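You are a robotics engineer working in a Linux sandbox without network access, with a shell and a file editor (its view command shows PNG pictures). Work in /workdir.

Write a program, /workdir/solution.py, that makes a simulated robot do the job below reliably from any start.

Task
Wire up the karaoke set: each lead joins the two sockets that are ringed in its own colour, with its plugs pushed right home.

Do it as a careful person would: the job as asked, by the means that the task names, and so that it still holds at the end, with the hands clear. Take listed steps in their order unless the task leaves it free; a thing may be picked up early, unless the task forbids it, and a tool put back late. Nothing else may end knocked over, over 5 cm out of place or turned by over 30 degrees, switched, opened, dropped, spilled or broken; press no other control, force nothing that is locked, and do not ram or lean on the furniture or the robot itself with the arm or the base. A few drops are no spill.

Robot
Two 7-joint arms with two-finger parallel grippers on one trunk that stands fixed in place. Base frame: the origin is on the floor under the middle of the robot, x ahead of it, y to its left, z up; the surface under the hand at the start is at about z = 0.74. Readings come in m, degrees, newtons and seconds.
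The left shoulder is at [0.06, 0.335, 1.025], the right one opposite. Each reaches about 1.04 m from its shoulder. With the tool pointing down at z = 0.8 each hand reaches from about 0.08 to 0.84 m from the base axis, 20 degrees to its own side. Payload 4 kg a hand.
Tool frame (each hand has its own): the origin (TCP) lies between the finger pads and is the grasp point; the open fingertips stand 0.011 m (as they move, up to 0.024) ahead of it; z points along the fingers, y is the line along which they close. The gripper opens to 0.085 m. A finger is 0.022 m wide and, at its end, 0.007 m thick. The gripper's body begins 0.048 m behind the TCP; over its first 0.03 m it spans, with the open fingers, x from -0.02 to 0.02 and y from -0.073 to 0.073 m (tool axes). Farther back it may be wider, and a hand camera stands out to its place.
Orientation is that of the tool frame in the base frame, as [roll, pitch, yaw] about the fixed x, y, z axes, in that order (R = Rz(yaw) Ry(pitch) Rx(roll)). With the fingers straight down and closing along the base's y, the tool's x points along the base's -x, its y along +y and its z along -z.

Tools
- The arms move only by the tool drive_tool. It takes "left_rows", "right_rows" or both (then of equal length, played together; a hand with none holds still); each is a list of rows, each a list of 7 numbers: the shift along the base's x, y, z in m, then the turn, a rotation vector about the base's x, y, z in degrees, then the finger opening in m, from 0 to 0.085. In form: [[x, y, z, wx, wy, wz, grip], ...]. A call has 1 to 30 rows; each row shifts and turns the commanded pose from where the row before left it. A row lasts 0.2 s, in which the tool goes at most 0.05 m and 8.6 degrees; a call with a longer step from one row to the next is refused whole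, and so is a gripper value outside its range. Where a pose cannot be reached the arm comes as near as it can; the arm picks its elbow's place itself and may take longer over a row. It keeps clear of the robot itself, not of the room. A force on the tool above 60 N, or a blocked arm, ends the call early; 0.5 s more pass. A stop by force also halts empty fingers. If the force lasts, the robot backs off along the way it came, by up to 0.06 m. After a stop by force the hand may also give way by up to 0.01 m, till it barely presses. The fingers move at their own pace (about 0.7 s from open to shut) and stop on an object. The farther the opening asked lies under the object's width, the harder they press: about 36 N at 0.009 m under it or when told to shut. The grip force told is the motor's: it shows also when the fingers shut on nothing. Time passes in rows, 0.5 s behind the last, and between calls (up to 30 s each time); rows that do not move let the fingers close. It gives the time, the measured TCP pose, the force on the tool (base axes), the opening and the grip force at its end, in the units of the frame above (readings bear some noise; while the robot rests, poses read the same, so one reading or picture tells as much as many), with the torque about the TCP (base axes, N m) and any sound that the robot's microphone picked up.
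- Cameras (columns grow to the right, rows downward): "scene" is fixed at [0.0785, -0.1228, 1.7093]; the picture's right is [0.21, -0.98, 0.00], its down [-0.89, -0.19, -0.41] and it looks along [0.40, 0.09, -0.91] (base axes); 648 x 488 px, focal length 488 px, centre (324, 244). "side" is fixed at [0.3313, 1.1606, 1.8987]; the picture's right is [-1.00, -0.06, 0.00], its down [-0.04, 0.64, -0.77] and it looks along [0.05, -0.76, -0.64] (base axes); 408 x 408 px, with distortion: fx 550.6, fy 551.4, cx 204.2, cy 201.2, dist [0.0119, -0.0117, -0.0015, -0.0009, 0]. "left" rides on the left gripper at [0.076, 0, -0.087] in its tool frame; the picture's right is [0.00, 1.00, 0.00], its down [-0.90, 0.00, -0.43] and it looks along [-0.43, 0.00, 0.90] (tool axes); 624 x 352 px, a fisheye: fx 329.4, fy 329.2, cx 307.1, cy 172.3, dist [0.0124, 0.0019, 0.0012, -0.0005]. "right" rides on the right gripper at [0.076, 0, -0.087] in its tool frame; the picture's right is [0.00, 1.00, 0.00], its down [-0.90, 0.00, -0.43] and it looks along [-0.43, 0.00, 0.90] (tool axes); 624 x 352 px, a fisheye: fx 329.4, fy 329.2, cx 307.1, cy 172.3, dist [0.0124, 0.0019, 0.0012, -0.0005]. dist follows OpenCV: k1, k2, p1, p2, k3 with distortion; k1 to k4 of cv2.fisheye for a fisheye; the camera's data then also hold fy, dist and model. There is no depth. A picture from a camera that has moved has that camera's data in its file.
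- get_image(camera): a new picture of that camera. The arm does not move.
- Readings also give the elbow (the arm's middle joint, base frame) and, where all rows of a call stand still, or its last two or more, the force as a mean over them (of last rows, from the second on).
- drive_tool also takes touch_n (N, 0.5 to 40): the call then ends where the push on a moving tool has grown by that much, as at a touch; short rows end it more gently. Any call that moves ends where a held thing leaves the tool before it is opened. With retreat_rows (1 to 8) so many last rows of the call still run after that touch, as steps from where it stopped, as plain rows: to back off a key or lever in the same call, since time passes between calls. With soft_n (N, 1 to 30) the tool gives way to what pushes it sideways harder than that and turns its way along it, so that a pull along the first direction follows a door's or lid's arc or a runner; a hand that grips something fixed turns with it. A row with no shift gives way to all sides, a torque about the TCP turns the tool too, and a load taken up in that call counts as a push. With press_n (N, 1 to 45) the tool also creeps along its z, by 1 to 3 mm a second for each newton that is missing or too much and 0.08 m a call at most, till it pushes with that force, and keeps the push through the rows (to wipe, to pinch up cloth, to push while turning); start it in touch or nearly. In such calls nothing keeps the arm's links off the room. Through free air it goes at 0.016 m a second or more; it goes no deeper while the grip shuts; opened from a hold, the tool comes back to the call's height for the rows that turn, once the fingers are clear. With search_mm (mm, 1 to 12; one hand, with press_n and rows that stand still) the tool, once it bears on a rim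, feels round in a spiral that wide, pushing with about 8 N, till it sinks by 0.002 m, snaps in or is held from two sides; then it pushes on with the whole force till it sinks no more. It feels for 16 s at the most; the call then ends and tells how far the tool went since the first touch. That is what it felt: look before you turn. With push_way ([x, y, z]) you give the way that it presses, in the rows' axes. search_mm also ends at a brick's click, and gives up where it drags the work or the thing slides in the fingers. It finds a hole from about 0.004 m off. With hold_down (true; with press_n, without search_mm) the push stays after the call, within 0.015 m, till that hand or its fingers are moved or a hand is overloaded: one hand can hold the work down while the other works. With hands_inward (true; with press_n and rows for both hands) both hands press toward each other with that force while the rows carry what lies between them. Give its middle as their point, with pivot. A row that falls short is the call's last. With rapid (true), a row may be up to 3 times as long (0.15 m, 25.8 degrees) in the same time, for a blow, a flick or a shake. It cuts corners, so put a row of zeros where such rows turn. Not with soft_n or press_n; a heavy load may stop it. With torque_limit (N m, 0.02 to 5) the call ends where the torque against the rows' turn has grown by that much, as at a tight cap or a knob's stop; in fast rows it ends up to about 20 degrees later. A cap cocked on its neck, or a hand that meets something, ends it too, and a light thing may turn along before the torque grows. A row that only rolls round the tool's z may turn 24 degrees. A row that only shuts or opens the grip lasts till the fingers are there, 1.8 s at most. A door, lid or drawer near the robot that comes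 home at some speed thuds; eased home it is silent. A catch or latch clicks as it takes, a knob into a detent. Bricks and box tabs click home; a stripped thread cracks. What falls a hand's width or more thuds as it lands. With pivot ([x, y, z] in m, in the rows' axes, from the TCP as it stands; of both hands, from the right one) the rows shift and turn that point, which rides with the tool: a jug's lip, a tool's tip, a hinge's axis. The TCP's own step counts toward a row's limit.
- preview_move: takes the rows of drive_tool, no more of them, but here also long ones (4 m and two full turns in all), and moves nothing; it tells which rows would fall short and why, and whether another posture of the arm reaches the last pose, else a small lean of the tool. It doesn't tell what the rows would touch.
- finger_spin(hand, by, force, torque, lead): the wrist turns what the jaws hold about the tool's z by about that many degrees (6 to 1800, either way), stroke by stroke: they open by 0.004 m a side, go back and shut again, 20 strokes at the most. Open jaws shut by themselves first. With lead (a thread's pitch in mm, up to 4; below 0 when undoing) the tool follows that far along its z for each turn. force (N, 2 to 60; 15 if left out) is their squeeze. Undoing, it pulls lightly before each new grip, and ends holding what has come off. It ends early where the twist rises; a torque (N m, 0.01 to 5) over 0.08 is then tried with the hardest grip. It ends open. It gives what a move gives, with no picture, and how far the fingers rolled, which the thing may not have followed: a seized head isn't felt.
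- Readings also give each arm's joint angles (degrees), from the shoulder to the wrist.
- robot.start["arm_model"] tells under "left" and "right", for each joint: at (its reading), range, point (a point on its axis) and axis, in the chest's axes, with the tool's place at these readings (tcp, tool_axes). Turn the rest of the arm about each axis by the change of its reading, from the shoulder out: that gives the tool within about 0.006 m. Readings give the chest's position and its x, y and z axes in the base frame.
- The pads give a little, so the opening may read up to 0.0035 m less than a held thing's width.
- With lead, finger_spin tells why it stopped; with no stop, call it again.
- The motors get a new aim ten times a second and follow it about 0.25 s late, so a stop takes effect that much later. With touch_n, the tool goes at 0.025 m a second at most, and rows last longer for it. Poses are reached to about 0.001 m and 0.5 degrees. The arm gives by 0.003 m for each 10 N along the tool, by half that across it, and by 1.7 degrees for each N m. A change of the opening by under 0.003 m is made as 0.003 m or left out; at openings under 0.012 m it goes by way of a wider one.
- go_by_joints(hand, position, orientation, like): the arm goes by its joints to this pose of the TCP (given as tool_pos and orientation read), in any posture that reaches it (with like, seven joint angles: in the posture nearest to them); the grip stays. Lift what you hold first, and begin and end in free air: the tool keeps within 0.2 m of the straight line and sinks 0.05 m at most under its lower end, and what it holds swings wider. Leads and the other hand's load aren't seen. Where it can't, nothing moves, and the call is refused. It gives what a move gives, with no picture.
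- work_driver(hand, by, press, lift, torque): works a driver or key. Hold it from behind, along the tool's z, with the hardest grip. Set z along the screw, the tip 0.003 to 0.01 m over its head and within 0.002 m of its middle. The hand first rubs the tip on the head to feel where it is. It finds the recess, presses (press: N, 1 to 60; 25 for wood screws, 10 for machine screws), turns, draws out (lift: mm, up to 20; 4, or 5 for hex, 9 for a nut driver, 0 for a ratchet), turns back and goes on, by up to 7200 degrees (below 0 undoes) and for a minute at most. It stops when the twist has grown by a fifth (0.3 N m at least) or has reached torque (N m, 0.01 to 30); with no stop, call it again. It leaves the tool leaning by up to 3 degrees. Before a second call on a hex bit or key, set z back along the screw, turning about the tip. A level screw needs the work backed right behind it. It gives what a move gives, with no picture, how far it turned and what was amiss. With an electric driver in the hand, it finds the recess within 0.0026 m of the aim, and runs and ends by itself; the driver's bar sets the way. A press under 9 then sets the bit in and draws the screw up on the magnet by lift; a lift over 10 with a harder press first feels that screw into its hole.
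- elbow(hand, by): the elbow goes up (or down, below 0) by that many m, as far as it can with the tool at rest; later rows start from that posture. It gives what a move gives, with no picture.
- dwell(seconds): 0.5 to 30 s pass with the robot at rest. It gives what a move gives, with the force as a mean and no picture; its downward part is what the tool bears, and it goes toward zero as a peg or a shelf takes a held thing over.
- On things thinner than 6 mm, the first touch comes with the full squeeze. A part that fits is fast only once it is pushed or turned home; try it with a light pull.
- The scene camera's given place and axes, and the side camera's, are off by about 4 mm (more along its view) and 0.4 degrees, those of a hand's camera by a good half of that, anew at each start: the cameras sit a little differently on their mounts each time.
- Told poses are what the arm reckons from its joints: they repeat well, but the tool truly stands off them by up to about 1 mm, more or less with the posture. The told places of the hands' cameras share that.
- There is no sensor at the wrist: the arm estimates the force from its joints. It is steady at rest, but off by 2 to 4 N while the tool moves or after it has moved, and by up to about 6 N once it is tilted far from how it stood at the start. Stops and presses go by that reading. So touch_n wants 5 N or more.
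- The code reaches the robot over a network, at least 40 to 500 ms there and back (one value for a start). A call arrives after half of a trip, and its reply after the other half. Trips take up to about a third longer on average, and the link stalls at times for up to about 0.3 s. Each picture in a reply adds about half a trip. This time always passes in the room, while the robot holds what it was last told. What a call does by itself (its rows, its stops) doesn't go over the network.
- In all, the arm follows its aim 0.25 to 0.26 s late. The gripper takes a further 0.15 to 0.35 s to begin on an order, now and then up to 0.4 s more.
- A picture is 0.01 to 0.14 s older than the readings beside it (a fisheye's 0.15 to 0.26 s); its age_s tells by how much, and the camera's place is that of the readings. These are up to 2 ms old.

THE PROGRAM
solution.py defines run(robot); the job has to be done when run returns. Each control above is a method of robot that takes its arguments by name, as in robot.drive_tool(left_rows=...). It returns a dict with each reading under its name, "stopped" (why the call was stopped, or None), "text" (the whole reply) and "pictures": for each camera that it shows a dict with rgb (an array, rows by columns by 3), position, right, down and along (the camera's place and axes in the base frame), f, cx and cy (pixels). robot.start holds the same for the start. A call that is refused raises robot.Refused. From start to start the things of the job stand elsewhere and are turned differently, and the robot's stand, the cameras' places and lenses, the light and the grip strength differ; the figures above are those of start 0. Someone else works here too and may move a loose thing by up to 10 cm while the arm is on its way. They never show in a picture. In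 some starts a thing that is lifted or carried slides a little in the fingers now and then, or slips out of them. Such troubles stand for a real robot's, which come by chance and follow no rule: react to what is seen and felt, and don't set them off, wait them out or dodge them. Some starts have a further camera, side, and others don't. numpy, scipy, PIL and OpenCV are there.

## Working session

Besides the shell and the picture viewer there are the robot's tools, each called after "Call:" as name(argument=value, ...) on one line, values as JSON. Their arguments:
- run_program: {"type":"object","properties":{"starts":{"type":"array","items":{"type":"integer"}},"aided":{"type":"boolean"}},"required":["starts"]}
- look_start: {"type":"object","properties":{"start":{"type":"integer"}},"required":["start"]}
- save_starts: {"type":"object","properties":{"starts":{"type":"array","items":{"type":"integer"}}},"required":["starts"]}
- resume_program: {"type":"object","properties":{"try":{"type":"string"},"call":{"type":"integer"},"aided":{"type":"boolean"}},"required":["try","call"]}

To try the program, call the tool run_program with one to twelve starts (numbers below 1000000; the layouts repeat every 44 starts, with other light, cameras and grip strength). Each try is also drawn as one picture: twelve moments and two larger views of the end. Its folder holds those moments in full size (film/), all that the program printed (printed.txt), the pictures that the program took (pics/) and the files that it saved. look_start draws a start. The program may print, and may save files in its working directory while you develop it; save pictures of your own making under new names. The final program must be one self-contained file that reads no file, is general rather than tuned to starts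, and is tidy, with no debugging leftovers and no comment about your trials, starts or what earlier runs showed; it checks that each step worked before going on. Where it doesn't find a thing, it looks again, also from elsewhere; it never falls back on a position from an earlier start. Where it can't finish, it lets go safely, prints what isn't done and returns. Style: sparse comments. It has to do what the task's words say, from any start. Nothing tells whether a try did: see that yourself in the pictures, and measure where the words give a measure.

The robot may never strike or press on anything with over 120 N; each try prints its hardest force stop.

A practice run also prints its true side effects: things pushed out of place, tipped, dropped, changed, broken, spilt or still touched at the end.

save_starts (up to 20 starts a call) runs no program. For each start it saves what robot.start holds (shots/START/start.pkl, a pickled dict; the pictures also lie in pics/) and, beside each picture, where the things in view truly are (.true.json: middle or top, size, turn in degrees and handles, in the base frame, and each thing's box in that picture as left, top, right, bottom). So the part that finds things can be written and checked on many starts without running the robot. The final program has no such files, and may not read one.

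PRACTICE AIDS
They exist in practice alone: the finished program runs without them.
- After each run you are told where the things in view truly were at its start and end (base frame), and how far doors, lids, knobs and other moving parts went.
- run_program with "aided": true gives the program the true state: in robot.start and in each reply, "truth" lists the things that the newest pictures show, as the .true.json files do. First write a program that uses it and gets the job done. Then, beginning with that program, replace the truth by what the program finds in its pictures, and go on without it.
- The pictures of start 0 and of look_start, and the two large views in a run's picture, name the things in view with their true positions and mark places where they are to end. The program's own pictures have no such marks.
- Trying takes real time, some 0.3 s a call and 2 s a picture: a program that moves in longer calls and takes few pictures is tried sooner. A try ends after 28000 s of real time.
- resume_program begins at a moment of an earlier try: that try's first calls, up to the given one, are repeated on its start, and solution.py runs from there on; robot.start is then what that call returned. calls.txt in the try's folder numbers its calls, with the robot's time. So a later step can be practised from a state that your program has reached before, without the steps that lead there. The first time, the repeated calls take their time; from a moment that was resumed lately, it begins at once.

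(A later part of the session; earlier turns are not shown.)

```bash
cd /workdir && ls && wc -l src/* && cat src/e_bot.py
```

```text
bench.pkl
core.py
data.py
dbg.py
ds.py
e1.py
e2.py
e3.py
e4.py
e5.py
e6.py
e7.py
ed.py
ev.py
ev2.py
ev3.py
ex2.py
exlib.py
lay.py
lg.sh
lib.py
mk.sh
mont.py
off.py
pics
pl.py
pv.py
runs
sh.py
shots
solution.py
src
src_018
src_020
st.py
start0
t1.py
t10.py
t2.py
t3.py
t4.py
t5.py
t6.py
t7.py
t8.py
t9.py
top.py
tp.py
tpv.py
tv.py
v
   88 src/a_geom.py
  194 src/b_arm.py
  258 src/c_see.py
  128 src/d_set.py
  129 src/e_bot.py
  517 src/f_job.py
 1314 total


# ---------------------------------------------------------------- moving

class Body:
    """The robot's readings and its moves among the things it knows of."""

    def __init__(self, robot):
        self.robot, self.read = robot, dict(robot.start)
        chest = np.array(self.read["chest position"]), np.array(self.read["chest axes"])
        self.arms = {hand: Arm(self.read["arm_model"][hand], *chest) for hand in HANDS}
        self.opening = dict.fromkeys(HANDS, WIDE)
        self.skew = dict.fromkeys(HANDS, 0.0)
        self.held = dict.fromkeys(HANDS)
        self.trail = {hand: [] for hand in HANDS}
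        self.random = np.random.default_rng(0)
        self.devices, self.face = [], 0.58
        self.wall = (self.arms["right"].balls(self.joints("right"), WIDE)[0, :, 1] - RADII).min() - 0.02

    def call(self, tool, **arguments):
        try:
            reply = getattr(self.robot, tool)(**arguments)
        except self.robot.Refused as refusal:
            raise Setback(f"{tool} was refused: {refusal}")
        self.read.update(reply)
        return reply

    def pose(self, hand):
        axes = Rotation.from_euler("xyz", self.read[hand + "_orientation"], degrees=True).as_matrix()
        return np.array(self.read[hand + "_tool_pos"]), axes, self.opening[hand]

    def joints(self, hand):
        return np.array(self.read[hand + "_joint angles"])

    def force(self, hand):
        return np.array(self.read[hand + "_ft_force"])

    def width(self, hand):
        return self.read[hand + "_grip_width"]

    def holds(self, hand):
        return self.opening[hand] == SHUT and self.width(hand) > 0.0012

    def look(self, hand):
        view = View(self.call("get_image", camera=hand)["pictures"][hand], self.opening[hand] == WIDE)
        view.eye += self.skew[hand] * view.axes[0]
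        return view

    def room(self, hand, without=None):
        other = HANDS[1 - HANDS.index(hand)]
        boxes = [box for device in self.devices if device is not without for box in device.boxes()]
        if not self.devices:
            boxes = [(np.array([self.face + 0.27, 0, TABLE]), 0.0, np.array([0.3, 1.0, 0.26]))]
        return Room(self.arms[hand], boxes, self.wall, self.arms[other].balls(self.joints(other), self.opening[other])[0])

    def drive(self, hand, steps, **options):
        """Runs steps (shift, turn, opening) and returns the last reply."""
        rows = [[*map(float, shift), *map(float, spin), float(opening)] for shift, spin, opening in steps]
        for k in range(0, len(rows), 30):
            self.opening[hand] = rows[k:k + 30][-1][6]
            reply = self.call("drive_tool", **{hand + "_rows": rows[k:k + 30]}, **options)
            if reply["stopped"]:
                break
        return reply

    def line(self, hand, *poses, step=0.03, **options):
        """Goes straight from pose to pose; returns why it stopped early, if it did."""
        path = [self.pose(hand)]
        for pose in poses:
            path += between(path[-1], pose, step, 6.0)
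        return self.drive(hand, [(b[0] - a[0], turn_between(a[1], b[1]), b[2]) for a, b in zip(path, path[1:])], **options)["stopped"]

    def glide(self, hand, *poses, step=0.02):
        """Goes straight through free air, and keeps hold of what it carries."""
        carrying = self.holds(hand)
        stopped = self.line(hand, *poses, step=step)
        if stopped or carrying and not self.holds(hand):
            raise Setback(f"the {hand} hand lost its load or was stopped: {stopped}")

    def grip(self, hand, opening):
        self.held[hand] = None
        self.drive(hand, [(np.zeros(3), np.zeros(3), opening)] * 3)

    def hop(self, hand, q, pose=None):
        """Goes straight by the joints; in halves where the robot refuses the whole swing."""
        start, carrying = self.joints(hand), self.holds(hand)
        place, axes = pose[:2] if pose else (v[0] for v in self.arms[hand].fk(q)[:2])
        angles = Rotation.from_matrix(axes).as_euler("xyz", degrees=True)
        reply = None
        if self.arms[hand].swing(start, q) < 0.15:
            try:
                reply = self.call("go_by_joints", hand=hand, position=place.tolist(), orientation=angles.tolist(), like=q.tolist())
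            except Setback:
                if np.abs(q - start).max() < 15:
                    raise
        if reply is None:
            self.hop(hand, (start + q) / 2)
            self.hop(hand, q, pose)
        elif reply["stopped"] or carrying and not self.holds(hand):
            raise Setback(f"the {hand} arm lost its load or was stopped: {reply['stopped']}")

    def travel(self, hand, ways, without=None, leash=None):
        """Goes to the start of the easiest of the ways (poses, cost), and returns its number."""
        room, onward = self.room(hand), self.room(hand, without)
        carrying = self.holds(hand)
        straight = [room.follow(self.joints(hand)[None], [self.pose(hand)] + poses)[0] + extra for poses, extra in ways]
        found = [] if carrying and min(straight) < 15 else [
            (cost + extra, k, q) for k, (poses, extra) in enumerate(ways) for q, cost in zip(*room.starts(poses, onward))]
        path = None
        if found:
            found.sort(key=lambda f: f[0] + np.linalg.norm(f[2] - self.joints(hand)) / 100)
            costs, numbers, goals = (np.array(column) for column in zip(*found[:24]))
            margins = (0.025, 0.025, 0.05 if carrying else 0.03)
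            path, k = room.route(self.joints(hand), goals, costs, self.trail[hand], self.opening[hand], margins, leash, self.random)
        if path is None and np.isinf(min(straight)):
            raise Setback(f"the {hand} arm finds no free way")
        number = int(np.argmin(straight) if path is None else numbers[k])
        arrival = ways[number][0][0]
        self.trail[hand].append(self.joints(hand))
        if path is None:
            self.glide(hand, arrival, step=0.02)
        else:
            self.trail[hand] += list(path)
            for q in path[:-1]:
                self.hop(hand, q)
            self.hop(hand, path[-1], arrival)
        if abs(arrival[2] - self.opening[hand]) > 0.002:
            self.grip(hand, arrival[2])
        return number
```

```bash
cd /workdir && cat src/f_job.py
```

```text
# ---------------------------------------------------------------- the job

class Job(Body):
    def __init__(self, robot):
        super().__init__(robot)
        self.middle, self.edge = 0.0, 0.15
        self.plans = []
        self.tries = dict.fromkeys(COLOURS, 0)
        self.tried = []

    @property
    def sockets(self):
        return [socket for device in self.devices for socket in device.sockets]

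    def perch(self, hand, nudge):
        """Takes the hand up to where it is out of the way and its camera looks over the table."""
        y = self.middle + 0.17 if hand == "left" else max(self.middle - 0.25, self.wall + 0.15)
        ways = [([view_pose(np.array([self.face - back, y, TABLE]) + nudge, heading, elevation, height)],
                 abs(heading) / 4 + abs(elevation - 90) / 6 + abs(0.51 - height) / 0.02)
                for heading in (0, -25 if hand == "left" else 25) for elevation, back in ((90, 0.25), (102, 0.24)) for height in (0.51, 0.44)]
        if min(np.linalg.norm(way[0][0] - self.pose(hand)[0]) for way, _ in ways) > 0.004 or self.opening[hand] != WIDE:
            self.travel(hand, ways)

    def park(self, nudge=(0.0, 0.0, 0.0)):
        first, second = sorted(HANDS, key=lambda hand: self.pose(hand)[0][2])
        try:
            self.perch(first, nudge)
        except Setback:
            self.line(first, shifted(self.pose(first), 0.05 * UP - 0.02 * ahead(0)))
        self.perch(second, nudge)
        self.perch(first, nudge)

    # ------------------------------------------------------------ finding

    def find_row(self):
        """Finds the eight sockets and sorts them into the units of the row."""
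        for hand in HANDS:
            self.take_bearings(View(self.robot.start["pictures"][hand]))
        rings = []
        for nudge in ((0.0, 0.0, 0.0), (0.06, 0.08, 0.0), (-0.04, -0.06, 0.0)):
            for hand in HANDS:
                y = max(self.wall + 0.55, -0.1) if hand == "left" else self.wall + 0.23
                target = np.array([self.face - 0.05, y, SOCKET_Z]) + nudge
                self.travel(hand, [([view_pose(target, heading, elevation, 0.38)], abs(heading) / 8 + abs(elevation - 66) / 6)
                                   for heading in (-20, 0, 20) for elevation in (60, 66, 74, 82)])
                view = self.look(hand)
                rings += [(score * (1.0 - abs(place[1] - view.eye[1])), colour, place, view) for score, colour, place in self.take_bearings(view)]
            if self.sort_rings(rings):
                return
        raise Setback("the sockets were not all found")

    def take_bearings(self, view):
        """Notes where the row stands and where the table ends, and returns the rings in view."""
        rings = view.rings((0.4, -0.65), (0.85, 0.45))
        clear = [place[0] for score, _, place in rings if score > 0.6]
        if len(clear) > 2:
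            self.face = float(np.percentile(clear, 70))
        if view.eye[1] < 0:
            self.wall = Plan(view, (self.face - 0.28, -0.8), (self.face - 0.07, view.eye[1] + 0.1), TABLE, 0.002).edge(1, 0.3) or self.wall
        return rings

    def sort_rings(self, rings):
        best = []
        for ring in sorted(rings, key=lambda r: -r[0]):
            if all(np.linalg.norm(ring[2] - r[2]) > 0.035 for r in best) and sum(r[1] == ring[1] for r in best) < 2:
                best.append(ring)
        if len(best) < 8:
            return False
        best.sort(key=lambda r: -r[2][1])
        devices = karaoke_set()
        for device in devices:
            own = [best.pop(0) for _ in device.offsets]
            device.sockets = [Socket(device, ring[1], offset) for ring, offset in zip(own, device.offsets)]
            device.locate(own[0][3], [(socket, ring[2]) for socket, ring in zip(device.sockets, own)])
            if any(np.linalg.norm(socket.place - ring[2]) > 0.01 for socket, ring in zip(device.sockets, own)):
                return False
        self.devices = devices
        self.face, self.middle = max(d.place[0] for d in devices[1:3]), devices[1].place[1]
        for device in devices:
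            device.backed = abs(device.heading) < 1.0 and self.face - device.place[0] < 0.003
        return True

    def sight(self, view, device, doubt):
        """Locates a unit anew if the view shows its free sockets."""
        rings = []
        for socket in device.sockets:
            found = [] if socket.filled else view.rings(socket.place - doubt, socket.place + doubt)
            found = [place for score, colour, place in found if colour == socket.colour and score > 0.55
                     and all(np.linalg.norm(place - s.place) > 0.015 for s in self.sockets if s.device is not device)]
            rings += [(socket, place) for place in found[:1]]
        if rings:
            device.locate(view, rings)
        return len(rings)

    def look_for(self, hand, device):
        for doubt, stray in ((0.07, 0.0), (0.13, 6.0), (0.13, 12.0)):
            self.travel(hand, [([view_pose(device.place, heading, elevation, distance + stray / 150)],
                                abs(heading) / 10 + ((elevation - 55) / 8) ** 2 + distance / 0.05 + self.random.uniform(0, stray))
                               for heading in (-20, 0, 20) for elevation in (55, 63, 71) for distance in (0.22, 0.28, 0.36)])
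            if self.sight(self.look(hand), device, doubt):
                return
        raise Setback(f"the {device.name} is not to be found")

    def survey(self, nudge):
        """The loose plugs, as both hands see them from above."""
        plugs, self.plans = [], []
        self.park(nudge)
        for hand in HANDS:
            view = self.look(hand)
            if hand == "left":
                self.edge = Plan(view, (0.1, view.eye[1] - 0.25), (self.face - 0.07, view.eye[1] + 0.1), TABLE, 0.002).edge(0, 0.65) or self.edge
            plan = Plan(view, (self.edge - 0.03, max(self.wall, view.eye[1] - 0.42)), (self.face + 0.02, view.eye[1] + 0.42), TABLE + 0.007)
            self.plans.append(plan)
            for plug in self.loose(plan):
                plug.plan = plan
                plug.failures = sum(p.colour == plug.colour and np.linalg.norm(p.middle - plug.middle) < 0.012 for p in self.tried)
                plug.rank = plug.score - 0.3 * abs(plug.middle[1] - view.eye[1]) - 0.06 * plug.failures
                plugs.append(plug)
        plugs.sort(key=lambda p: -p.rank)
        plugs = [p for k, p in enumerate(plugs) if p.score > 0.47 and all(np.linalg.norm(p.middle - q.middle) > 0.014 for q in plugs[:k])]
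        return [p for colour in COLOURS for p in [q for q in plugs if q.colour == colour][:len(self.free(colour))]]

    def loose(self, plan):
        seated = [(s.colour, plan.view.onto(s.place - BODY / 2 * ahead(s.device.heading), plan.z)) for s in self.sockets if s.filled]
        return [p for p in plan.plugs() if p.middle[0] > self.edge - 0.005 and not any(d.hides(p.middle) for d in self.devices)
                and all(colour != p.colour or np.linalg.norm(p.middle - place) > 0.018 for colour, place in seated)]

    def free(self, colour):
        return [s for s in self.sockets if s.colour == colour and not s.filled]

    @property
    def order(self):
        """The leads as their sockets lie from right to left."""
        return sorted(COLOURS, key=lambda colour: sum(s.place[1] for s in self.sockets if s.colour == colour))

    @property
    def finished(self):
        return [colour for colour in COLOURS if not self.free(colour)]

    def arched(self, colours, x, y, margin):
        """Which places lie under the arches that these leads make once they are plugged in."""
        under = np.zeros(np.shape(x), bool)
        for colour in colours:
            left, right = (s.place[1] for s in self.sockets if s.colour == colour)
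            under |= ((self.face - x) / (0.24 + margin)) ** 4 + ((2 * y - left - right) / (left - right + 2 * margin)) ** 2 < 1
        return under

    def buried(self, colour, poses, colours, margin):
        """How much of a plug at each pose lies under the arches of those leads."""
        return self.arched(colours, *spread(poses, strip(-0.04, BODY / 2 + PIN[colour], 0, 0, 0.006)), margin).mean(1)

    # ------------------------------------------------------------ backing the units

    def back_up(self, device):
        """Slides a unit square against the rail behind the row, which then takes the push of the plugs."""
        hand = "left" if device.place[1] > self.middle - 0.05 else "right"
        pushed = False
        for _ in range(5):
            self.look_for(hand, device)
            if abs(device.heading) < 1.5 and (pushed or self.face - device.place[0] < 0.002):
                break
            ways = [(device.push_path(self.face + DEPTH, tilt), 2 * k) for k, tilt in enumerate(device.push_tilts)]
            if not any(len(self.room(hand).starts(poses, self.room(hand, device))[0]) for poses, _ in ways):
                self.park()
                hand = HANDS[1 - HANDS.index(hand)]
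            poses = ways[self.travel(hand, ways, without=device)][0]
            self.line(hand, poses[1])
            self.line(hand, *poses[2:-1], step=0.006, touch_n=32)
            self.line(hand, shifted(self.pose(hand), (poses[-1][0][0] - self.pose(hand)[0][0] + 0.03) * ahead(0)), step=0.005, touch_n=22)
            place, axes, opening = self.pose(hand)
            device.place[:2], device.heading = place[:2] + 0.02 * ahead(0)[:2], 0.0
            self.line(hand, (place - 0.03 * ahead(0), axes, opening), (place - 0.04 * ahead(0) + 0.05 * UP, axes, opening))
            pushed = True
        device.backed = True
        if abs(device.heading) < 2.0:
            device.heading = 0.0

    # ------------------------------------------------------------ picking

    def way_down(self, pose):
        """The look from above, the way to the grasp, and the lift."""
        look = shifted(pose, 0.06 * UP - 0.03 * pose[1][:, 2], WIDE)
        look = shifted(look, min(0.0, self.face - 0.11 - look[0][0]) * ahead(0))
        return [look, shifted(pose, 0.04 * UP), pose, shifted(pose, 0.07 * UP, SHUT)]

    def choose(self, plug):
        """The easiest hand, tilt, socket and roll for the plug, if there are any."""
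        sockets = sorted(self.free(plug.colour), key=lambda s: s.place @ ahead(plug.heading))
        least, best = np.inf, None
        for hand in HANDS:
            room = self.room(hand)
            for tilt in (45, 35, 52, 25):
                down = self.way_down(grasp_pose(plug, tilt))
                grasp, hold = room.effort(down), Hold(plug, down[2])
                for k, socket in enumerate(sockets):
                    for roll in ROLLS:
                        extra = abs(tilt - 45) / 15 + 6 * k + abs(roll) / 10 + 4 * (hand == "left" and socket is self.sockets[-1])
                        if grasp + extra < least:
                            way = hold.way_in(socket, roll)
                            apart = max(grasp, room.effort(way)) + extra
                            cost = min(apart + 5, room.effort(down + way) + extra) if apart < least else np.inf
                            if cost < least:
                                least, best = cost, (hand, tilt, socket, roll)
        return best

    def find_again(self, hand, plug):
        plan = Plan(self.look(hand), plug.middle - 0.13, plug.middle + 0.13, TABLE + RADIUS[plug.colour], 0.0007)
        near = [p for p in self.loose(plan) if p.colour == plug.colour and p.score > 0.45]
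        found = min(near, key=lambda p: np.linalg.norm(p.middle - plug.middle), default=None)
        if found is None or np.linalg.norm(found.middle - plug.middle) > 0.025 or abs(wrap(found.heading - plug.heading)) > 20:
            raise Setback(f"the {plug.colour} plug is not where it was")
        found.plan = plan
        return found

    def crossed(self, plug):
        """Whether a plugged-in lead runs across the plug or close by it."""
        return plug.plan.share(self.finished, plug.pose, both(strip(-0.045, BODY / 2 + PIN[plug.colour], 0.006, 0.016))) > 0.02

    def clear(self, plug, daring):
        """Whether the fingers can take the plug alone; when daring, they may nudge loose things aside."""
        return not self.crossed(plug) and plug.plan.clutter(plug.colour, plug.pose, RADIUS[plug.colour]) < (0.3 if daring else 0.03)

    def pinch(self, hand, pose):
        """Comes down on the table and shuts the fingers."""
        self.grip(hand, pose[2])
        if self.line(hand, shifted(pose, 0.04 * UP), shifted(pose, 0.014 * UP)):
            raise Setback("the hand was stopped on its way down")
        self.line(hand, pose, step=0.005, touch_n=9)
        if self.pose(hand)[0][2] > pose[0][2] + 0.0025:
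            raise Setback("the fingers came down on something")
        self.grip(hand, SHUT)

    def pick(self, plug, daring, hand, tilt, socket, roll):
        down = self.way_down(grasp_pose(plug, tilt))
        self.travel(hand, [(down + Hold(plug, down[2]).way_in(socket, roll), 0), (down, 8)])
        plug = self.find_again(hand, plug)
        if not self.clear(plug, daring):
            raise Setback(f"a cable lies too near the {plug.colour} plug")
        self.pinch(hand, grasp_pose(plug, tilt))
        if abs(self.width(hand) - 2 * RADIUS[plug.colour]) > 0.002:
            raise Setback(f"the fingers did not get the {plug.colour} plug alone")
        self.held[hand] = Hold(plug, self.pose(hand))
        self.skew[hand] = self.look(hand).finger_offset()
        self.glide(hand, shifted(self.pose(hand), 0.07 * UP))

    def mate(self, colour):
        """Where the lead's other end is plugged in, if it is."""
        return next((s.place for s in self.sockets if s.colour == colour and s.filled), None)

    def spots(self, hold, away):
        """Poses at which the held plug might be laid, best first, with their costs."""
        plug, colour = hold.plug, hold.colour
        spots = grid(np.arange(self.face - 0.1, self.edge + 0.06, -0.015), np.arange(self.wall + 0.12, self.middle + 0.28, 0.015), span(80, 40))
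        rests = spots * [1, 1, 0.5] + [0, 0, plug.heading]
        move = spots[:, :2] - plug.middle[:2]
        far = np.linalg.norm(move, axis=1)
        zone = both(strip(-0.04, 0.025, 0.0, 0.025, 0.004))
        shown = np.max([plan.read("shown", rests, zone).mean(1) for plan in self.plans], 0)
        crowd = np.max([sum(np.maximum(plan.read(c, rests, zone) - 0.15, 0).mean(1) / (1 + (c == colour)) for c in COLOURS) for plan in self.plans], 0)
        cost = 80 * crowd + 5 * (1 - shown) + 15 * far + 80 * np.maximum(away - far, 0) + ((self.face - 0.16 - spots[:, 0]) / 0.05) ** 2
        cost += np.abs(spots[:, 2]) / 20 + np.maximum(np.abs(wrap(rests[:, 2])) - 100, 0) / 6 + self.random.uniform(0, 0.5, len(spots))
        cost += 8 * np.abs(spots[:, 1] - np.mean([s.place[1] for s in self.free(colour)]))
        cost += 200 * hold.reach * (far - move @ unit((hold.grasp[0] + 0.024 * hold.grasp[1][:, 2] - plug.middle)[:2]))
        before = set(self.order[:self.order.index(colour)] + self.finished)
        cost += 30 * np.sqrt(self.buried(colour, rests, before, 0.03 + hold.reach / 5))
        way = hold.grasp[0][:2] + np.linspace(0, 1, 8)[:, None, None] * move
        cost += 20 * self.arched(self.finished, way[..., 0], way[..., 1], 0.015).mean(0)
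        if self.mate(colour) is not None:
            cost += 100 * np.maximum(np.linalg.norm(spots[:, :2] - self.mate(colour)[:2], axis=1) - 0.28, 0)
        order = np.argsort(cost)
        return zip(spots[order] + [0, 0, plug.heading], rests[order], cost[order] - cost.min())

    def set_down(self, hand, away=0.0):
        """Draws what the hand holds to a free spot where the plug can be taken well, and lets go."""
        hold, here = self.held[hand], self.pose(hand)
        room, ways = self.room(hand), []

        def way(spot):
            down = hold.laid(spot)
            line = np.linspace(here[0], down[0], 8)
            low = here[0][2] < CABLES + 0.02 and not self.arched(self.finished, line[:, 0], line[:, 1], 0.015).any()
            return [shifted(down, (0.025 if low else 0.07) * UP), down, shifted(down, 0.07 * UP, AJAR)]

        for spot, rest, cost in islice(self.spots(hold, away), 200):
            poses = way(spot)
            straight = room.follow(self.joints(hand)[None], [here] + poses)[0] < 12
            if (straight or len(ways) < 2 and room.effort(poses) < 10) and self.choose(Plug(hold.colour, np.r_[rest[:2], hold.plug.middle[2]], rest[2], 1.0)):
                ways.append((poses, 0 if straight else cost / 4))
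                if straight:
                    ways = ways[-1:]
                    break
        ways = ways or [(way(hold.plug.pose), 0)]
        rise = ways[0][0][0][0][2] - here[0][2]
        if rise > 0.01:
            self.glide(hand, shifted(here, rise * UP))
        _, down, up = ways[self.travel(hand, ways, leash=self.mate(hold.colour))][0]
        self.glide(hand, shifted(down, 0.012 * UP))
        self.line(hand, shifted(down, 0.001 * UP), step=0.005, touch_n=9)
        self.grip(hand, AJAR)
        self.line(hand, up)

    # ------------------------------------------------------------ moving a lead

    def take_lead(self, plug, pieces):
        """Lifts the plug's lead a little by the easiest of its pieces (pose, radius, length of cable to the plug, cost)."""
        colour, options = plug.colour, []
        for k, (piece, radius, _, extra) in enumerate(pieces):
            extra += 60 * plug.plan.clutter(colour, piece, radius) + sum(8 * self.arched(self.finished, *piece[:2], margin) for margin in (0, 0.015, 0.03))
            extra += 60 * plug.plan.share(self.finished, piece, grid(span(0.03, 0.002), span(0.03, 0.002)))
            extra += self.random.uniform(0, 1 + 4 * plug.failures)
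            options += [(extra + abs(wrap(2 * skew)) / 60 + abs(tilt - 20) / 30, k, tilt, skew)
                        for skew in (0, -25, 25, -45, 45, 180, 155, -155, 135, -135) for tilt in (5, 20, 30, 40)]
        rooms = {hand: self.room(hand) for hand in HANDS}
        least, best = np.inf, None
        for extra, k, tilt, skew in sorted(options):
            down = self.way_down(pinch_pose(*pieces[k][:2], tilt, skew))
            for hand in HANDS if extra < least else ():
                cost = extra + rooms[hand].effort(down) / 2 + (hand == "left") * (colour in self.order[:2])
                if cost < least:
                    least, best = cost, (hand, k, tilt, skew, down)
        if best is None:
            raise Setback(f"the {colour} lead cannot be reached")
        hand, k, tilt, skew, down = best
        piece, radius, reach, _ = pieces[k]
        self.travel(hand, [(down, 0)])
        if radius > CABLE_RADIUS:
            plug = self.find_again(hand, plug)
            piece = plug.pose
        else:
            piece, fit = Plan(self.look(hand), piece - 0.1, piece + 0.1, TABLE + 0.003, 0.0007).on_cable(colour, piece, 0.012)
            if fit < 0.15:
                raise Setback(f"the {colour} cable is not where it was")
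        self.pinch(hand, pinch_pose(piece, radius, tilt, skew))
        if not self.holds(hand):
            raise Setback(f"the fingers missed the {colour} lead")
        self.held[hand] = Hold(plug, self.pose(hand), reach)
        self.glide(hand, shifted(self.pose(hand), 0.025 * UP))
        return hand

    def move_aside(self, plug):
        """Brings a plug that cannot be taken where it lies, or is in another lead's way, to a better place."""
        self.tried.append(plug)
        trace = plug.plan.trace(plug.colour, plug.pose - 0.032 * ahead(plug.heading), 0.18)
        pieces = [(plug.pose, RADIUS[plug.colour], 0.0, 25 * self.crossed(plug) + 40 * max(0.65 - plug.score, 0))]
        pieces += [(piece, CABLE_RADIUS, 0.03 + 0.01 * k, 4 + 0.4 * k) for k, piece in enumerate(trace[::2]) if piece[0] > self.edge + 0.012]
        self.set_down(self.take_lead(plug, pieces), away=0.05)

    def haul_in(self, socket):
        """Follows the cable from the socket as far as it shows, and draws its hidden end out."""
        start = socket.place - 0.05 * ahead(socket.device.heading)
        traces = [(plan, plan.trace(socket.colour, np.r_[plan.view.onto(start, plan.z)[:2], socket.device.heading], 0.42)) for plan in self.plans]
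        plan, trace = max(traces, key=lambda t: len(t[1]))
        trace = trace[np.cumprod(trace[:, 0] > self.edge + 0.02) > 0] + [0, 0, 180]
        if len(trace) < 24:
            raise Setback(f"the {socket.colour} cable cannot be followed")
        end = Plug(socket.colour, np.r_[trace[-1, :2], plan.z] + 0.03 * ahead(trace[-1, 2]), trace[-1, 2], 1.0)
        end.plan = plan
        pieces = [(piece, CABLE_RADIUS, 0.03 + 0.01 * k, 0.4 * k) for k, piece in enumerate(trace[:20:-2][:12])]
        self.set_down(self.take_lead(end, pieces), away=0.1)

    # ------------------------------------------------------------ plugging

    def push(self, hand, home, way, most, reach):
        """Pushes toward the home pose, undoing the arm's sag, till the plug snaps in or the hand is so far past it."""
        zero, aim = self.force(hand) @ way, self.pose(hand)
        snapped, push = False, 0.0
        for _ in range(30):
            place, axes, opening = self.pose(hand)
            left = (home[0] - place) @ way
            if snapped or push > most or left < -reach:
                break
            shift = home[0] - place - left * way + way * (0.003 if push > 2 or left < 0.016 else 0.005)
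            spin = turn_between(axes, home[1])
            aim = aim[0] + shift, turn(spin, 1.0) @ aim[1], opening
            reply = self.drive(hand, [(shift, spin, opening), (0 * shift, 0 * spin, opening)])
            snapped = bool(re.search("heard:.*(snap|click)", reply["text"]))
            push = zero - self.force(hand) @ way
            if reply["stopped"]:
                return snapped
        place, axes, opening = self.pose(hand)
        shift, spin = 0.9 * (place - aim[0]), 0.9 * turn_between(aim[1], axes)
        self.drive(hand, [(shift / 2, spin / 2, opening)] * 2)
        return snapped

    def push_from_behind(self, hand, socket, axes, gap):
        """Takes the half-seated plug by its relief, so that the fingertips bear on the back of its body."""
        way = ahead(socket.device.heading)
        home = socket.place - BODY * way - axes @ [0.011, 0, 0.024], axes, SHUT
        start = shifted(home, -(gap + 0.005) * way - 0.003 * UP, 0.024)
        self.grip(hand, 0.024)
        self.glide(hand, shifted(start, 0.03 * UP), start, step=0.01)
        self.glide(hand, start)
        self.grip(hand, SHUT)
        return self.holds(hand) and self.push(hand, home, way, 48, 0.006)

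    def check_seat(self, hand, socket):
        """Lets go, backs away and measures how far the plug stands out from home; None if it is not in the socket."""
        way = ahead(socket.device.heading)
        self.grip(hand, AJAR)
        self.line(hand, shifted(self.pose(hand), 0.03 * UP - 0.005 * way), shifted(self.pose(hand), 0.06 * UP - 0.03 * way), step=0.015)
        self.grip(hand, WIDE)
        plan = Plan(self.look(hand), socket.place - [0.16, 0.1, 0], socket.place + [0.02, 0.1, 0], SOCKET_Z, 0.0007)
        return plan.shoulder(socket.colour, socket.place, socket.device.heading)

    def plug_in(self, hand, socket):
        hold, way = self.held[hand], ahead(socket.device.heading)
        roll = ROLLS[self.travel(hand, [(hold.way_in(socket, r), abs(r) / 10) for r in ROLLS], leash=self.mate(socket.colour))]
        self.glide(hand, hold.way_in(socket, roll)[1], step=0.015)
        found = [place for _, colour, place in self.look(hand).rings(socket.place - 0.02, socket.place + 0.02) if colour == socket.colour]
        if not found:
            socket.device.backed = False
            raise Setback(f"{socket} is not where it was")
        socket.device.place += found[0] - socket.place
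        home = hold.way_in(socket, roll)[2]
        self.glide(hand, shifted(home, -(PIN[socket.colour] + 0.008) * way), step=0.006)
        socket.home = self.push(hand, home, way, 32, 0.0)
        gap = self.check_seat(hand, socket)
        for _ in range(3):
            if socket.home or gap is None:
                break
            socket.filled = True
            socket.home = self.push_from_behind(hand, socket, home[1], gap)
            gap = self.check_seat(hand, socket)
        socket.filled = socket.home or gap is not None
        if not socket.filled:
            socket.device.backed = False
            raise Setback(f"the plug missed {socket}")

    def inspect(self):
        """Looks along the row for sockets that have come empty again."""
        for hand, devices in zip(HANDS, (self.devices[:2], self.devices[2:])):
            self.park()
            sockets = [socket for device in devices for socket in device.sockets]
            middle = np.mean([socket.place for socket in sockets], 0)
            self.travel(hand, [([view_pose(middle, heading, elevation, 0.33)], abs(heading) / 10 + (elevation - 63) / 6)
                               for heading in (-20, 0, 20) for elevation in (63, 71, 79)])
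            view = self.look(hand)
            for socket in sockets:
                if any(score > 0.72 and colour == socket.colour for score, colour, _ in view.rings(socket.place - 0.04, socket.place + 0.04)):
                    socket.filled = socket.home = socket.device.backed = False

    # ------------------------------------------------------------ all of it

    def let_go(self):
        for hand in HANDS:
            if self.holds(hand) and self.held[hand] and self.pose(hand)[0][2] > TABLE + 0.04:
                try:
                    self.line(hand, shifted(self.pose(hand), max(0, TABLE + 0.1 - self.pose(hand)[0][2]) * UP))
                    self.set_down(hand)
                except Setback as setback:
                    print(setback)
            place, axes, _ = self.pose(hand)
            if self.opening[hand] == SHUT:
                self.grip(hand, AJAR)
            if place[2] < TABLE + 0.1:
                self.line(hand, shifted(self.pose(hand), 0.06 * UP - 0.02 * axes[:, 2]))

    def next_step(self):
        if not self.devices:
            self.find_row()
        for device in sorted(self.devices, key=lambda d: (d.tries, d.place[0])):
            if not device.backed and device.tries < 4:
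                device.tries += 1
                self.park()
                self.back_up(device)
                device.tries = 0
        colour = min((c for c in self.order if self.free(c)), key=lambda c: self.tries[c] // 12)
        self.tries[colour] += 1
        plugs = self.survey(self.random.uniform(-0.04, 0.04, 3) * [1, 1, 0] * (self.tries[colour] > 3))
        own = sorted((p for p in plugs if p.colour == colour), key=lambda p: -p.middle[0])
        for plug in plugs if self.tries[colour] < 6 else ():
            if plug.colour != colour and plug.failures < 2 and self.buried(plug.colour, plug.pose, [colour], 0.01)[0]:
                return self.move_aside(plug)
        if not own:
            if self.mate(colour) is None or self.tries[colour] % 3:
                raise Setback(f"no loose {colour} plug is in sight")
            return self.haul_in(next(s for s in self.sockets if s.colour == colour and s.filled))
        if own[-1].middle[0] < self.edge + 0.07:
            own.reverse()
        daring = self.tries[colour] % 2 == 0
        for plug in sorted(own, key=lambda p: not self.clear(p, False)):
            choice = plug.failures % 3 < 2 and self.clear(plug, daring) and self.choose(plug)
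            if choice:
                self.tried.append(plug)
                self.pick(plug, daring, *choice)
                self.plug_in(choice[0], choice[2])
                self.tries[colour] = 0
                return
        self.move_aside(min(own, key=lambda p: 0.02 * p.failures + abs(p.middle[0] - self.face + 0.17)))

    def work(self):
        idle, most = 0, 0
        while idle < 20 and not (self.devices and all(s.filled for s in self.sockets)):
            try:
                self.next_step()
                if all(s.filled for s in self.sockets):
                    self.inspect()
            except Setback as setback:
                print(setback)
                self.let_go()
            done = sum(s.filled for s in self.sockets)
            idle, most = 0 if done > most else idle + 1, max(done, most)
        try:
            self.park()
        except Setback as setback:
            print(setback)
        if not self.devices:
            print("Not done: nothing is plugged in.")
        for socket in self.sockets:
            if not socket.home:
                print(f"Not done: {socket} " + ("has its plug only part way in." if socket.filled else "is still empty."))


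def run(robot):
    Job(robot).work()
```

```bash
cd /workdir && cat src/a_geom.py src/d_set.py dbg.py mk.sh lg.sh pl.py
```

```text
"""Wires up the karaoke set: each lead is plugged into the two sockets of its colour."""
import re
from itertools import islice

import cv2
import numpy as np
from scipy import ndimage
from scipy.sparse.csgraph import dijkstra
from scipy.spatial.transform import Rotation

UP = np.array([0.0, 0.0, 1.0])
HANDS = ("left", "right")
TABLE = 0.74
SOCKET_Z = TABLE + 0.042
CABLES = TABLE + 0.04
COLOURS = ("yellow", "white", "red", "blue")
PIN = {"yellow": 0.010, "white": 0.010, "red": 0.010, "blue": 0.030}
RADIUS = {"yellow": 0.0065, "white": 0.0065, "red": 0.0065, "blue": 0.0075}
BODY = 0.028
DEPTH = 0.15
CABLE_RADIUS = 0.002
WIDE, AJAR, SHUT = 0.085, 0.03, 0.0
ROLLS = (0, -12, 12, -24, 24, -36, 36)
CAMERA = np.array([0.076, 0.0, -0.087])


# ---------------------------------------------------------------- geometry

def unit(v):
    v = np.asarray(v, float)
    return v / np.linalg.norm(v, axis=-1, keepdims=True)


def wrap(degrees):
    return (degrees + 180.0) % 360.0 - 180.0


def ahead(heading):
    return np.array([np.cos(np.radians(heading)), np.sin(np.radians(heading)), 0.0])


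def beside(heading):
    return ahead(heading + 90.0)


def heading_of(v):
    return float(np.degrees(np.arctan2(v[1], v[0])))


def turn(axis, degrees):
    return Rotation.from_rotvec(np.asarray(axis) * np.radians(degrees)).as_matrix()


def turn_between(a, b):
    return Rotation.from_matrix(b @ np.swapaxes(a, -1, -2)).as_rotvec(degrees=True)


def hand_axes(heading, tilt, roll=0.0):
    """Fingers tilted from straight down toward the heading, the camera on that side."""
    a, t = ahead(heading), np.radians(tilt)
    z, x = a * np.sin(t) - UP * np.cos(t), a * np.cos(t) + UP * np.sin(t)
    return turn(a, roll) @ np.column_stack([x, np.cross(z, x), z])


def between(a, b, step=0.04, degrees=12.0):
    """Poses (place, axes, opening) from after a up to b."""
    w = turn_between(a[1], b[1])
    n = int(max(1, np.ceil(np.linalg.norm(b[0] - a[0]) / step), np.ceil(np.linalg.norm(w) / degrees)))
    return [(a[0] + (b[0] - a[0]) * k / n, turn(w, k / n) @ a[1], b[2]) for k in range(1, n + 1)]


def shifted(pose, by, opening=None):
    return pose[0] + by, pose[1], pose[2] if opening is None else opening


def spread(poses, points):
    """The x and y of points given in the frame of each pose (x, y, heading)."""
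    poses = np.atleast_2d(poses)
    c, s = np.cos(np.radians(poses[:, 2:])), np.sin(np.radians(poses[:, 2:]))
    return poses[:, :1] + c * points[:, 0] - s * points[:, 1], poses[:, 1:2] + s * points[:, 0] + c * points[:, 1]


def grid(*axes):
    return np.stack(np.meshgrid(*axes, indexing="ij"), -1).reshape(-1, len(axes))


def span(half, step):
    return np.arange(-round(half / step), round(half / step) + 1) * step


# ---------------------------------------------------------------- the set

class Setback(Exception):
    """A step did not work; the job goes on from a fresh look."""


class Socket:
    def __init__(self, device, colour, offset):
        self.device, self.colour, self.offset = device, colour, offset
        self.filled = self.home = False

    @property
    def place(self):
        return self.device.place + self.offset * beside(self.device.heading)

    def __str__(self):
        return f"the {self.colour} socket of the {self.device.name}"


class Device:
    """A unit of the row. Its place is the middle of its panel, at socket height."""

    def __init__(self, name, half_width, offsets, blocks, push_tilts, push_opening):
        self.name, self.half_width, self.offsets, self.blocks = name, half_width, offsets, blocks
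        self.push_tilts, self.push_opening = push_tilts, push_opening
        self.place, self.heading, self.sockets = None, 0.0, []
        self.backed, self.tries = False, 0

    def boxes(self):
        foot, a = np.r_[self.place[:2], TABLE], ahead(self.heading)
        boxes = [(foot + a * (near + far) / 2 + UP * (low + high) / 2, self.heading, np.array([(far - near) / 2, half, (high - low) / 2]))
                 for near, far, half, low, high in self.blocks]
        return boxes + [(s.place - 0.022 * a, self.heading, np.array([0.022, 0.007, 0.007])) for s in self.sockets if s.filled]

    def hides(self, point):
        return (point - self.place) @ ahead(self.heading) > 0 and abs((point - self.place) @ beside(self.heading)) < self.half_width + 0.03

    def locate(self, view, rings):
        """Takes its pose from rings (socket, place) that the view shows."""
        socket, place = rings[0]
        if len(rings) > 1:
            way = (rings[-1][1] - place) / (rings[-1][0].offset - socket.offset)
            self.heading = heading_of(way) - 90.0
        elif len(self.sockets) == 1:
            self.heading = view.panel_heading(place, self.half_width - socket.offset, -self.half_width - socket.offset)
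        self.place = np.mean([place - socket.offset * beside(self.heading) for socket, place in rings], 0)

    def push_path(self, rail, tilt):
        """Hand poses that turn it square with one fingertip, following its panel, and slide it to the rail."""
        side = 1.0 if self.heading > 0 else -1.0
        lever, t = self.push_opening / 2 + 0.004, np.radians(tilt)
        lead = tip_reach(self.push_opening) * np.sin(t) + 0.011 * np.cos(t)
        height = TABLE + 0.018 + tip_reach(self.push_opening) * np.cos(t) + 0.011 * np.sin(t)
        gyration = (DEPTH ** 2 + 4 * self.half_width ** 2) / 13.5

        def pose(centre, h, press):
            tip = centre - (DEPTH / 2 - press) * ahead(h) + side * lever * beside(h)
            place = tip - lead * ahead(h / 2) - side * lever * beside(h / 2)
            return np.r_[place[:2], height], hand_axes(h / 2, tilt), self.push_opening

        def corner(h):
            return DEPTH / 2 * ahead(h) - side * self.half_width * beside(h)

        centre = self.place + DEPTH / 2 * ahead(self.heading)
        poses = [shifted(pose(centre, self.heading, -0.04), 0.04 * UP), pose(centre, self.heading, -0.015), pose(centre, self.heading, 0.003)]
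        headings = np.linspace(self.heading, 0, int(abs(self.heading) / 3) + 2)
        for before, h in zip(headings, headings[1:]):
            free = centre + ahead(h) * gyration / lever * np.radians(abs(before - h))
            centre = free if (free + corner(h))[0] < rail else centre + corner(before) - corner(h)
            poses.append(pose(centre, h, 0.005))
        return poses + [shifted(poses[-1], ahead(0) * (rail - DEPTH / 2 - centre[0]))]


def karaoke_set():
    """The units from left to right. Blocks: from and to what depth, half width, from and to what height."""
    return [Device("screen", 0.075, [-0.03], [(0, DEPTH, 0.075, 0, 0.074), (0.07, 0.13, 0.0925, 0.08, 0.225)], (40, 35, 45, 28), WIDE),
            Device("player", 0.095, [0.055, 0.0, -0.055], [(0, DEPTH, 0.095, 0, 0.074)], (40, 35, 45, 28), 0.045),
            Device("speaker", 0.0825, [0.054, 0.0, -0.054], [(0, DEPTH, 0.0825, 0, 0.25), (-0.006, 0, 0.065, 0.08, 0.23)], (55, 50, 45), 0.045),
            Device("microphone", 0.04, [0.0], [(0, DEPTH, 0.04, 0, 0.074), (0.07, 0.13, 0.012, 0.07, 0.2),
                                               (0.02, 0.1, 0.03, 0.18, 0.275)], (35, 30, 40, 25), 0.042)]


def tip_reach(opening):
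    """How far the fingertips stand ahead of the TCP."""
    return 0.024 - 0.013 * (opening / WIDE) ** 2.5


def pinch_pose(piece, radius, tilt, skew=0.0):
    """The open hand astride a piece of a lead (x, y, heading), its fingers' lowest corners all but on the table."""
    t, across, heading = np.radians(tilt), np.radians(wrap(2 * skew) / 2), piece[2] + skew
    opening = max(0.02, 2 * radius / np.cos(across) + 0.018 * abs(np.tan(across)) + 0.011)
    place = piece[:2] - ahead(heading)[:2] * 0.024 * np.sin(t)
    return np.r_[place, TABLE + 0.0007 + 0.024 * np.cos(t) + 0.011 * np.sin(t)], hand_axes(heading, tilt), opening


def grasp_pose(plug, tilt):
    """The fingers on the plug's body, their front corners just behind its front."""
    middle = plug.front - ahead(plug.heading) * (0.003 + 0.011 * np.cos(np.radians(tilt)))
    return pinch_pose(np.r_[middle[:2], plug.heading], RADIUS[plug.colour], tilt)


def view_pose(target, heading, elevation, distance):
    axes = hand_axes(heading, 115.5 - elevation)
    return target - axes @ (distance * unit([-0.43, 0, 0.9]) + CAMERA), axes, WIDE


class Hold:
    """How a plug lies to the hand that took it, or its cable, at the pose."""

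    def __init__(self, plug, pose, reach=0.0):
        self.plug, self.grasp, self.reach, self.colour = plug, pose, reach, plug.colour
        self.offset = (plug.front - pose[0]) @ pose[1] * [1, 0, 1]
        self.tilt = float(np.degrees(np.arctan2(pose[1][2, 0], -pose[1][2, 2])))

    def laid(self, spot):
        """The hand's pose with the plug laid at the spot (x, y, heading)."""
        spin = turn(UP, spot[2] - self.plug.heading)
        return np.r_[spot[:2], self.plug.middle[2]] + spin @ (self.grasp[0] - self.plug.middle), spin @ self.grasp[1], SHUT

    def way_in(self, socket, roll):
        """Arrival, the pin before the socket with the ring in view, and home."""
        axes = hand_axes(socket.device.heading, self.tilt, roll)
        home = socket.place - axes @ self.offset, axes, SHUT
        way = ahead(socket.device.heading)
        before = shifted(home, -way * max(PIN[self.colour] + 0.02, 0.045 + axes @ (CAMERA - self.offset) @ way))
        return [shifted(before, 0.035 * UP), before, home]


# ======== debug wrapper ========
import pickle as _pk, time as _tm, traceback as _tb, builtins as _bi
np.set_printoptions(precision=4, suppress=True, linewidth=200)
_LOG = []; _ST = []; _F = open('log.txt', 'w'); _TRUTH = {}
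def _w(*a): _bi.print(*a, file=_F, flush=True)
_short = []
def print(*a):
    _w('!!', *a); _short.append(' '.join(map(str, a))[:90])
_call = Body.call
def _c(self, tool, **k):
    r = _call(self, tool, **k); self.n = getattr(self, 'n', 0) + 1
    h = k.get('hand') or k.get('camera') or ('left' if 'left_rows' in k else 'right')
    tag = '>'.join(_ST)
    if tool == 'get_image':
        pic = dict(r['pictures'][h]); pic['rgb'] = cv2.imencode('.png', pic['rgb'])[1]
        _LOG.append((self.n, tag, h, pic, {a: b for a, b in self.read.items() if a not in ('pictures', 'arm_model', 'truth')}, r.get('truth')))
        _w(self.n, tag, 'PIC', len(_LOG) - 1, h)
    elif h in HANDS:
        L = self.read
        ex = [l for l in r['text'].split('\n') if l.split(':')[0] not in self.robot.start and 'allow a turn' not in l and 'so far' not in l and 'mean force' not in l]
        _w(self.n, tag, h[0], tool[:2], 't', L['clock'], L[h + '_tool_pos'], L[h + '_orientation'], 'F', L[h + '_ft_force'], 'g', L[h + '_grip_width'], L[h + '_grip_force'],
           ([round(x) for x in L[h + '_joint angles']], round(float(np.abs(self.joints(h) - k['like']).max()), 1)) if tool[:2] == 'go' else '', r['stopped'] or '', ex or '')
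    return r
Body.call = _c
def _d(v):
    if isinstance(v, Plug): return f'<{v.colour} {v.front[:2].round(4).tolist()} h{v.heading:.0f} s{v.score:.2f}>'
    if isinstance(v, Device): return f'<{v.name} {v.place[:2].round(4).tolist()} h{v.heading:.1f}>'
    if isinstance(v, Socket): return f'<{v.colour}@{v.device.name} {v.place[:2].round(4).tolist()}>'
    if isinstance(v, (list, tuple)): return '[' + ' '.join(_d(x) for x in v) + ']' if len(v) < 12 else '..'
    if isinstance(v, float): return f'{v:.4f}'
    return str(v) if isinstance(v, (str, int, bool, type(None))) else '_'
def _wrap(name):
    f = getattr(Job, name)
    def g(self, *a, **k):
        _ST.append(name); t = _tm.process_time(); name == 'choose' or _w('+', name, _d(a))
        try:
            r = f(self, *a, **k)
            if not (name == 'choose' and 'set_down' in _ST): _w('-', name, _d(r), _d([x for x in a if isinstance(x, (Device, Socket))]), f'cpu {_tm.process_time() - t:.1f}',
               (_d(self.devices), 'wall', round(self.wall, 3), 'edge', round(self.edge, 3)) if name == 'find_row' else '', self.skew if name == 'pick' else '')
            if name == 'push_from_behind': _short.append(f'behind {r}')
            return r
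        finally: _ST.pop()
    setattr(Job, name, g)
for _n in 'find_row sight survey back_up choose look_at pick push push_from_behind plug_in let_go move_aside haul_in take_lead find_again set_down check_seat inspect'.split():
    if hasattr(Job, _n): _wrap(_n)
_run = run
def run(robot):
    try: _run(robot)
    except Exception: _w(_tb.format_exc()); _short.append('CRASH ' + _tb.format_exc()[-300:])
    _pk.dump(_LOG, open('log.pkl', 'wb'))
    _bi.print(' | '.join(_short)[:700], f'cpu {_tm.process_time():.0f}')
#!/bin/bash
cd /workdir; cat src/[a-f]_*.py > core.py
if [ "$1" = final ]; then cp core.py solution.py; else cat core.py dbg.py $1 > solution.py; fi
python -c "import ast;ast.parse(open('solution.py').read())"; wc -l core.py
#!/bin/bash
grep -E '^(!!|- (survey|choose|push_f|find_row|back_up|take_lead|haul_in|check_seat)|\+ move_aside|Traceback|  File|\w*Error)|thud|above 60|blocked' runs/$1/log.txt | sed -E 's/ cpu [0-9.]+//; s/ \[\]//; s/(0\.[0-9]{3})[0-9]/\1/g; s/0\././g; s/<(yellow|white|red|blue) \[/<\1[/g; s/yellow/y/g; s/white/w/g; s/blue/b/g' | cut -c1-${2:-170}
import re,sys
for r in sys.argv[1:]:
    L=open(f'runs/{r}/log.txt').read().split('\n'); out=None
    for l in L:
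        if l.startswith('+ plug_in'): name=l[10:40]; sx=float(re.search(r'\[(0\.\d+),',l).group(1)); out=[]
        m=re.match(r'\d+ plug_in(\S*) . dr t \S+ \[(\S+), (\S+), (\S+)\].* F \[(\S+), (\S+), (\S+)\] g (\S+)',l)
        if m and m.group(1).endswith('push'): out.append(f'{(sx-float(m.group(2)))*1000:.0f}:{-float(m.group(5)):.0f}{"*" if "heard" in l else ""}')
        elif m and 'heard' in l: out.append('HEARD'+m.group(1)+l[l.index('heard'):])
        if l.startswith('+ push ') and out is not None: out.append(f'(g{g})')
        if m: g=m.group(8)
        if l.startswith('- check_seat'): out.append('GAP '+l.split()[2]+'\n   ')
        if l.startswith('- plug_in') and sum('GAP' in o for o in out)>1: print(r,name,' '.join(out))
```

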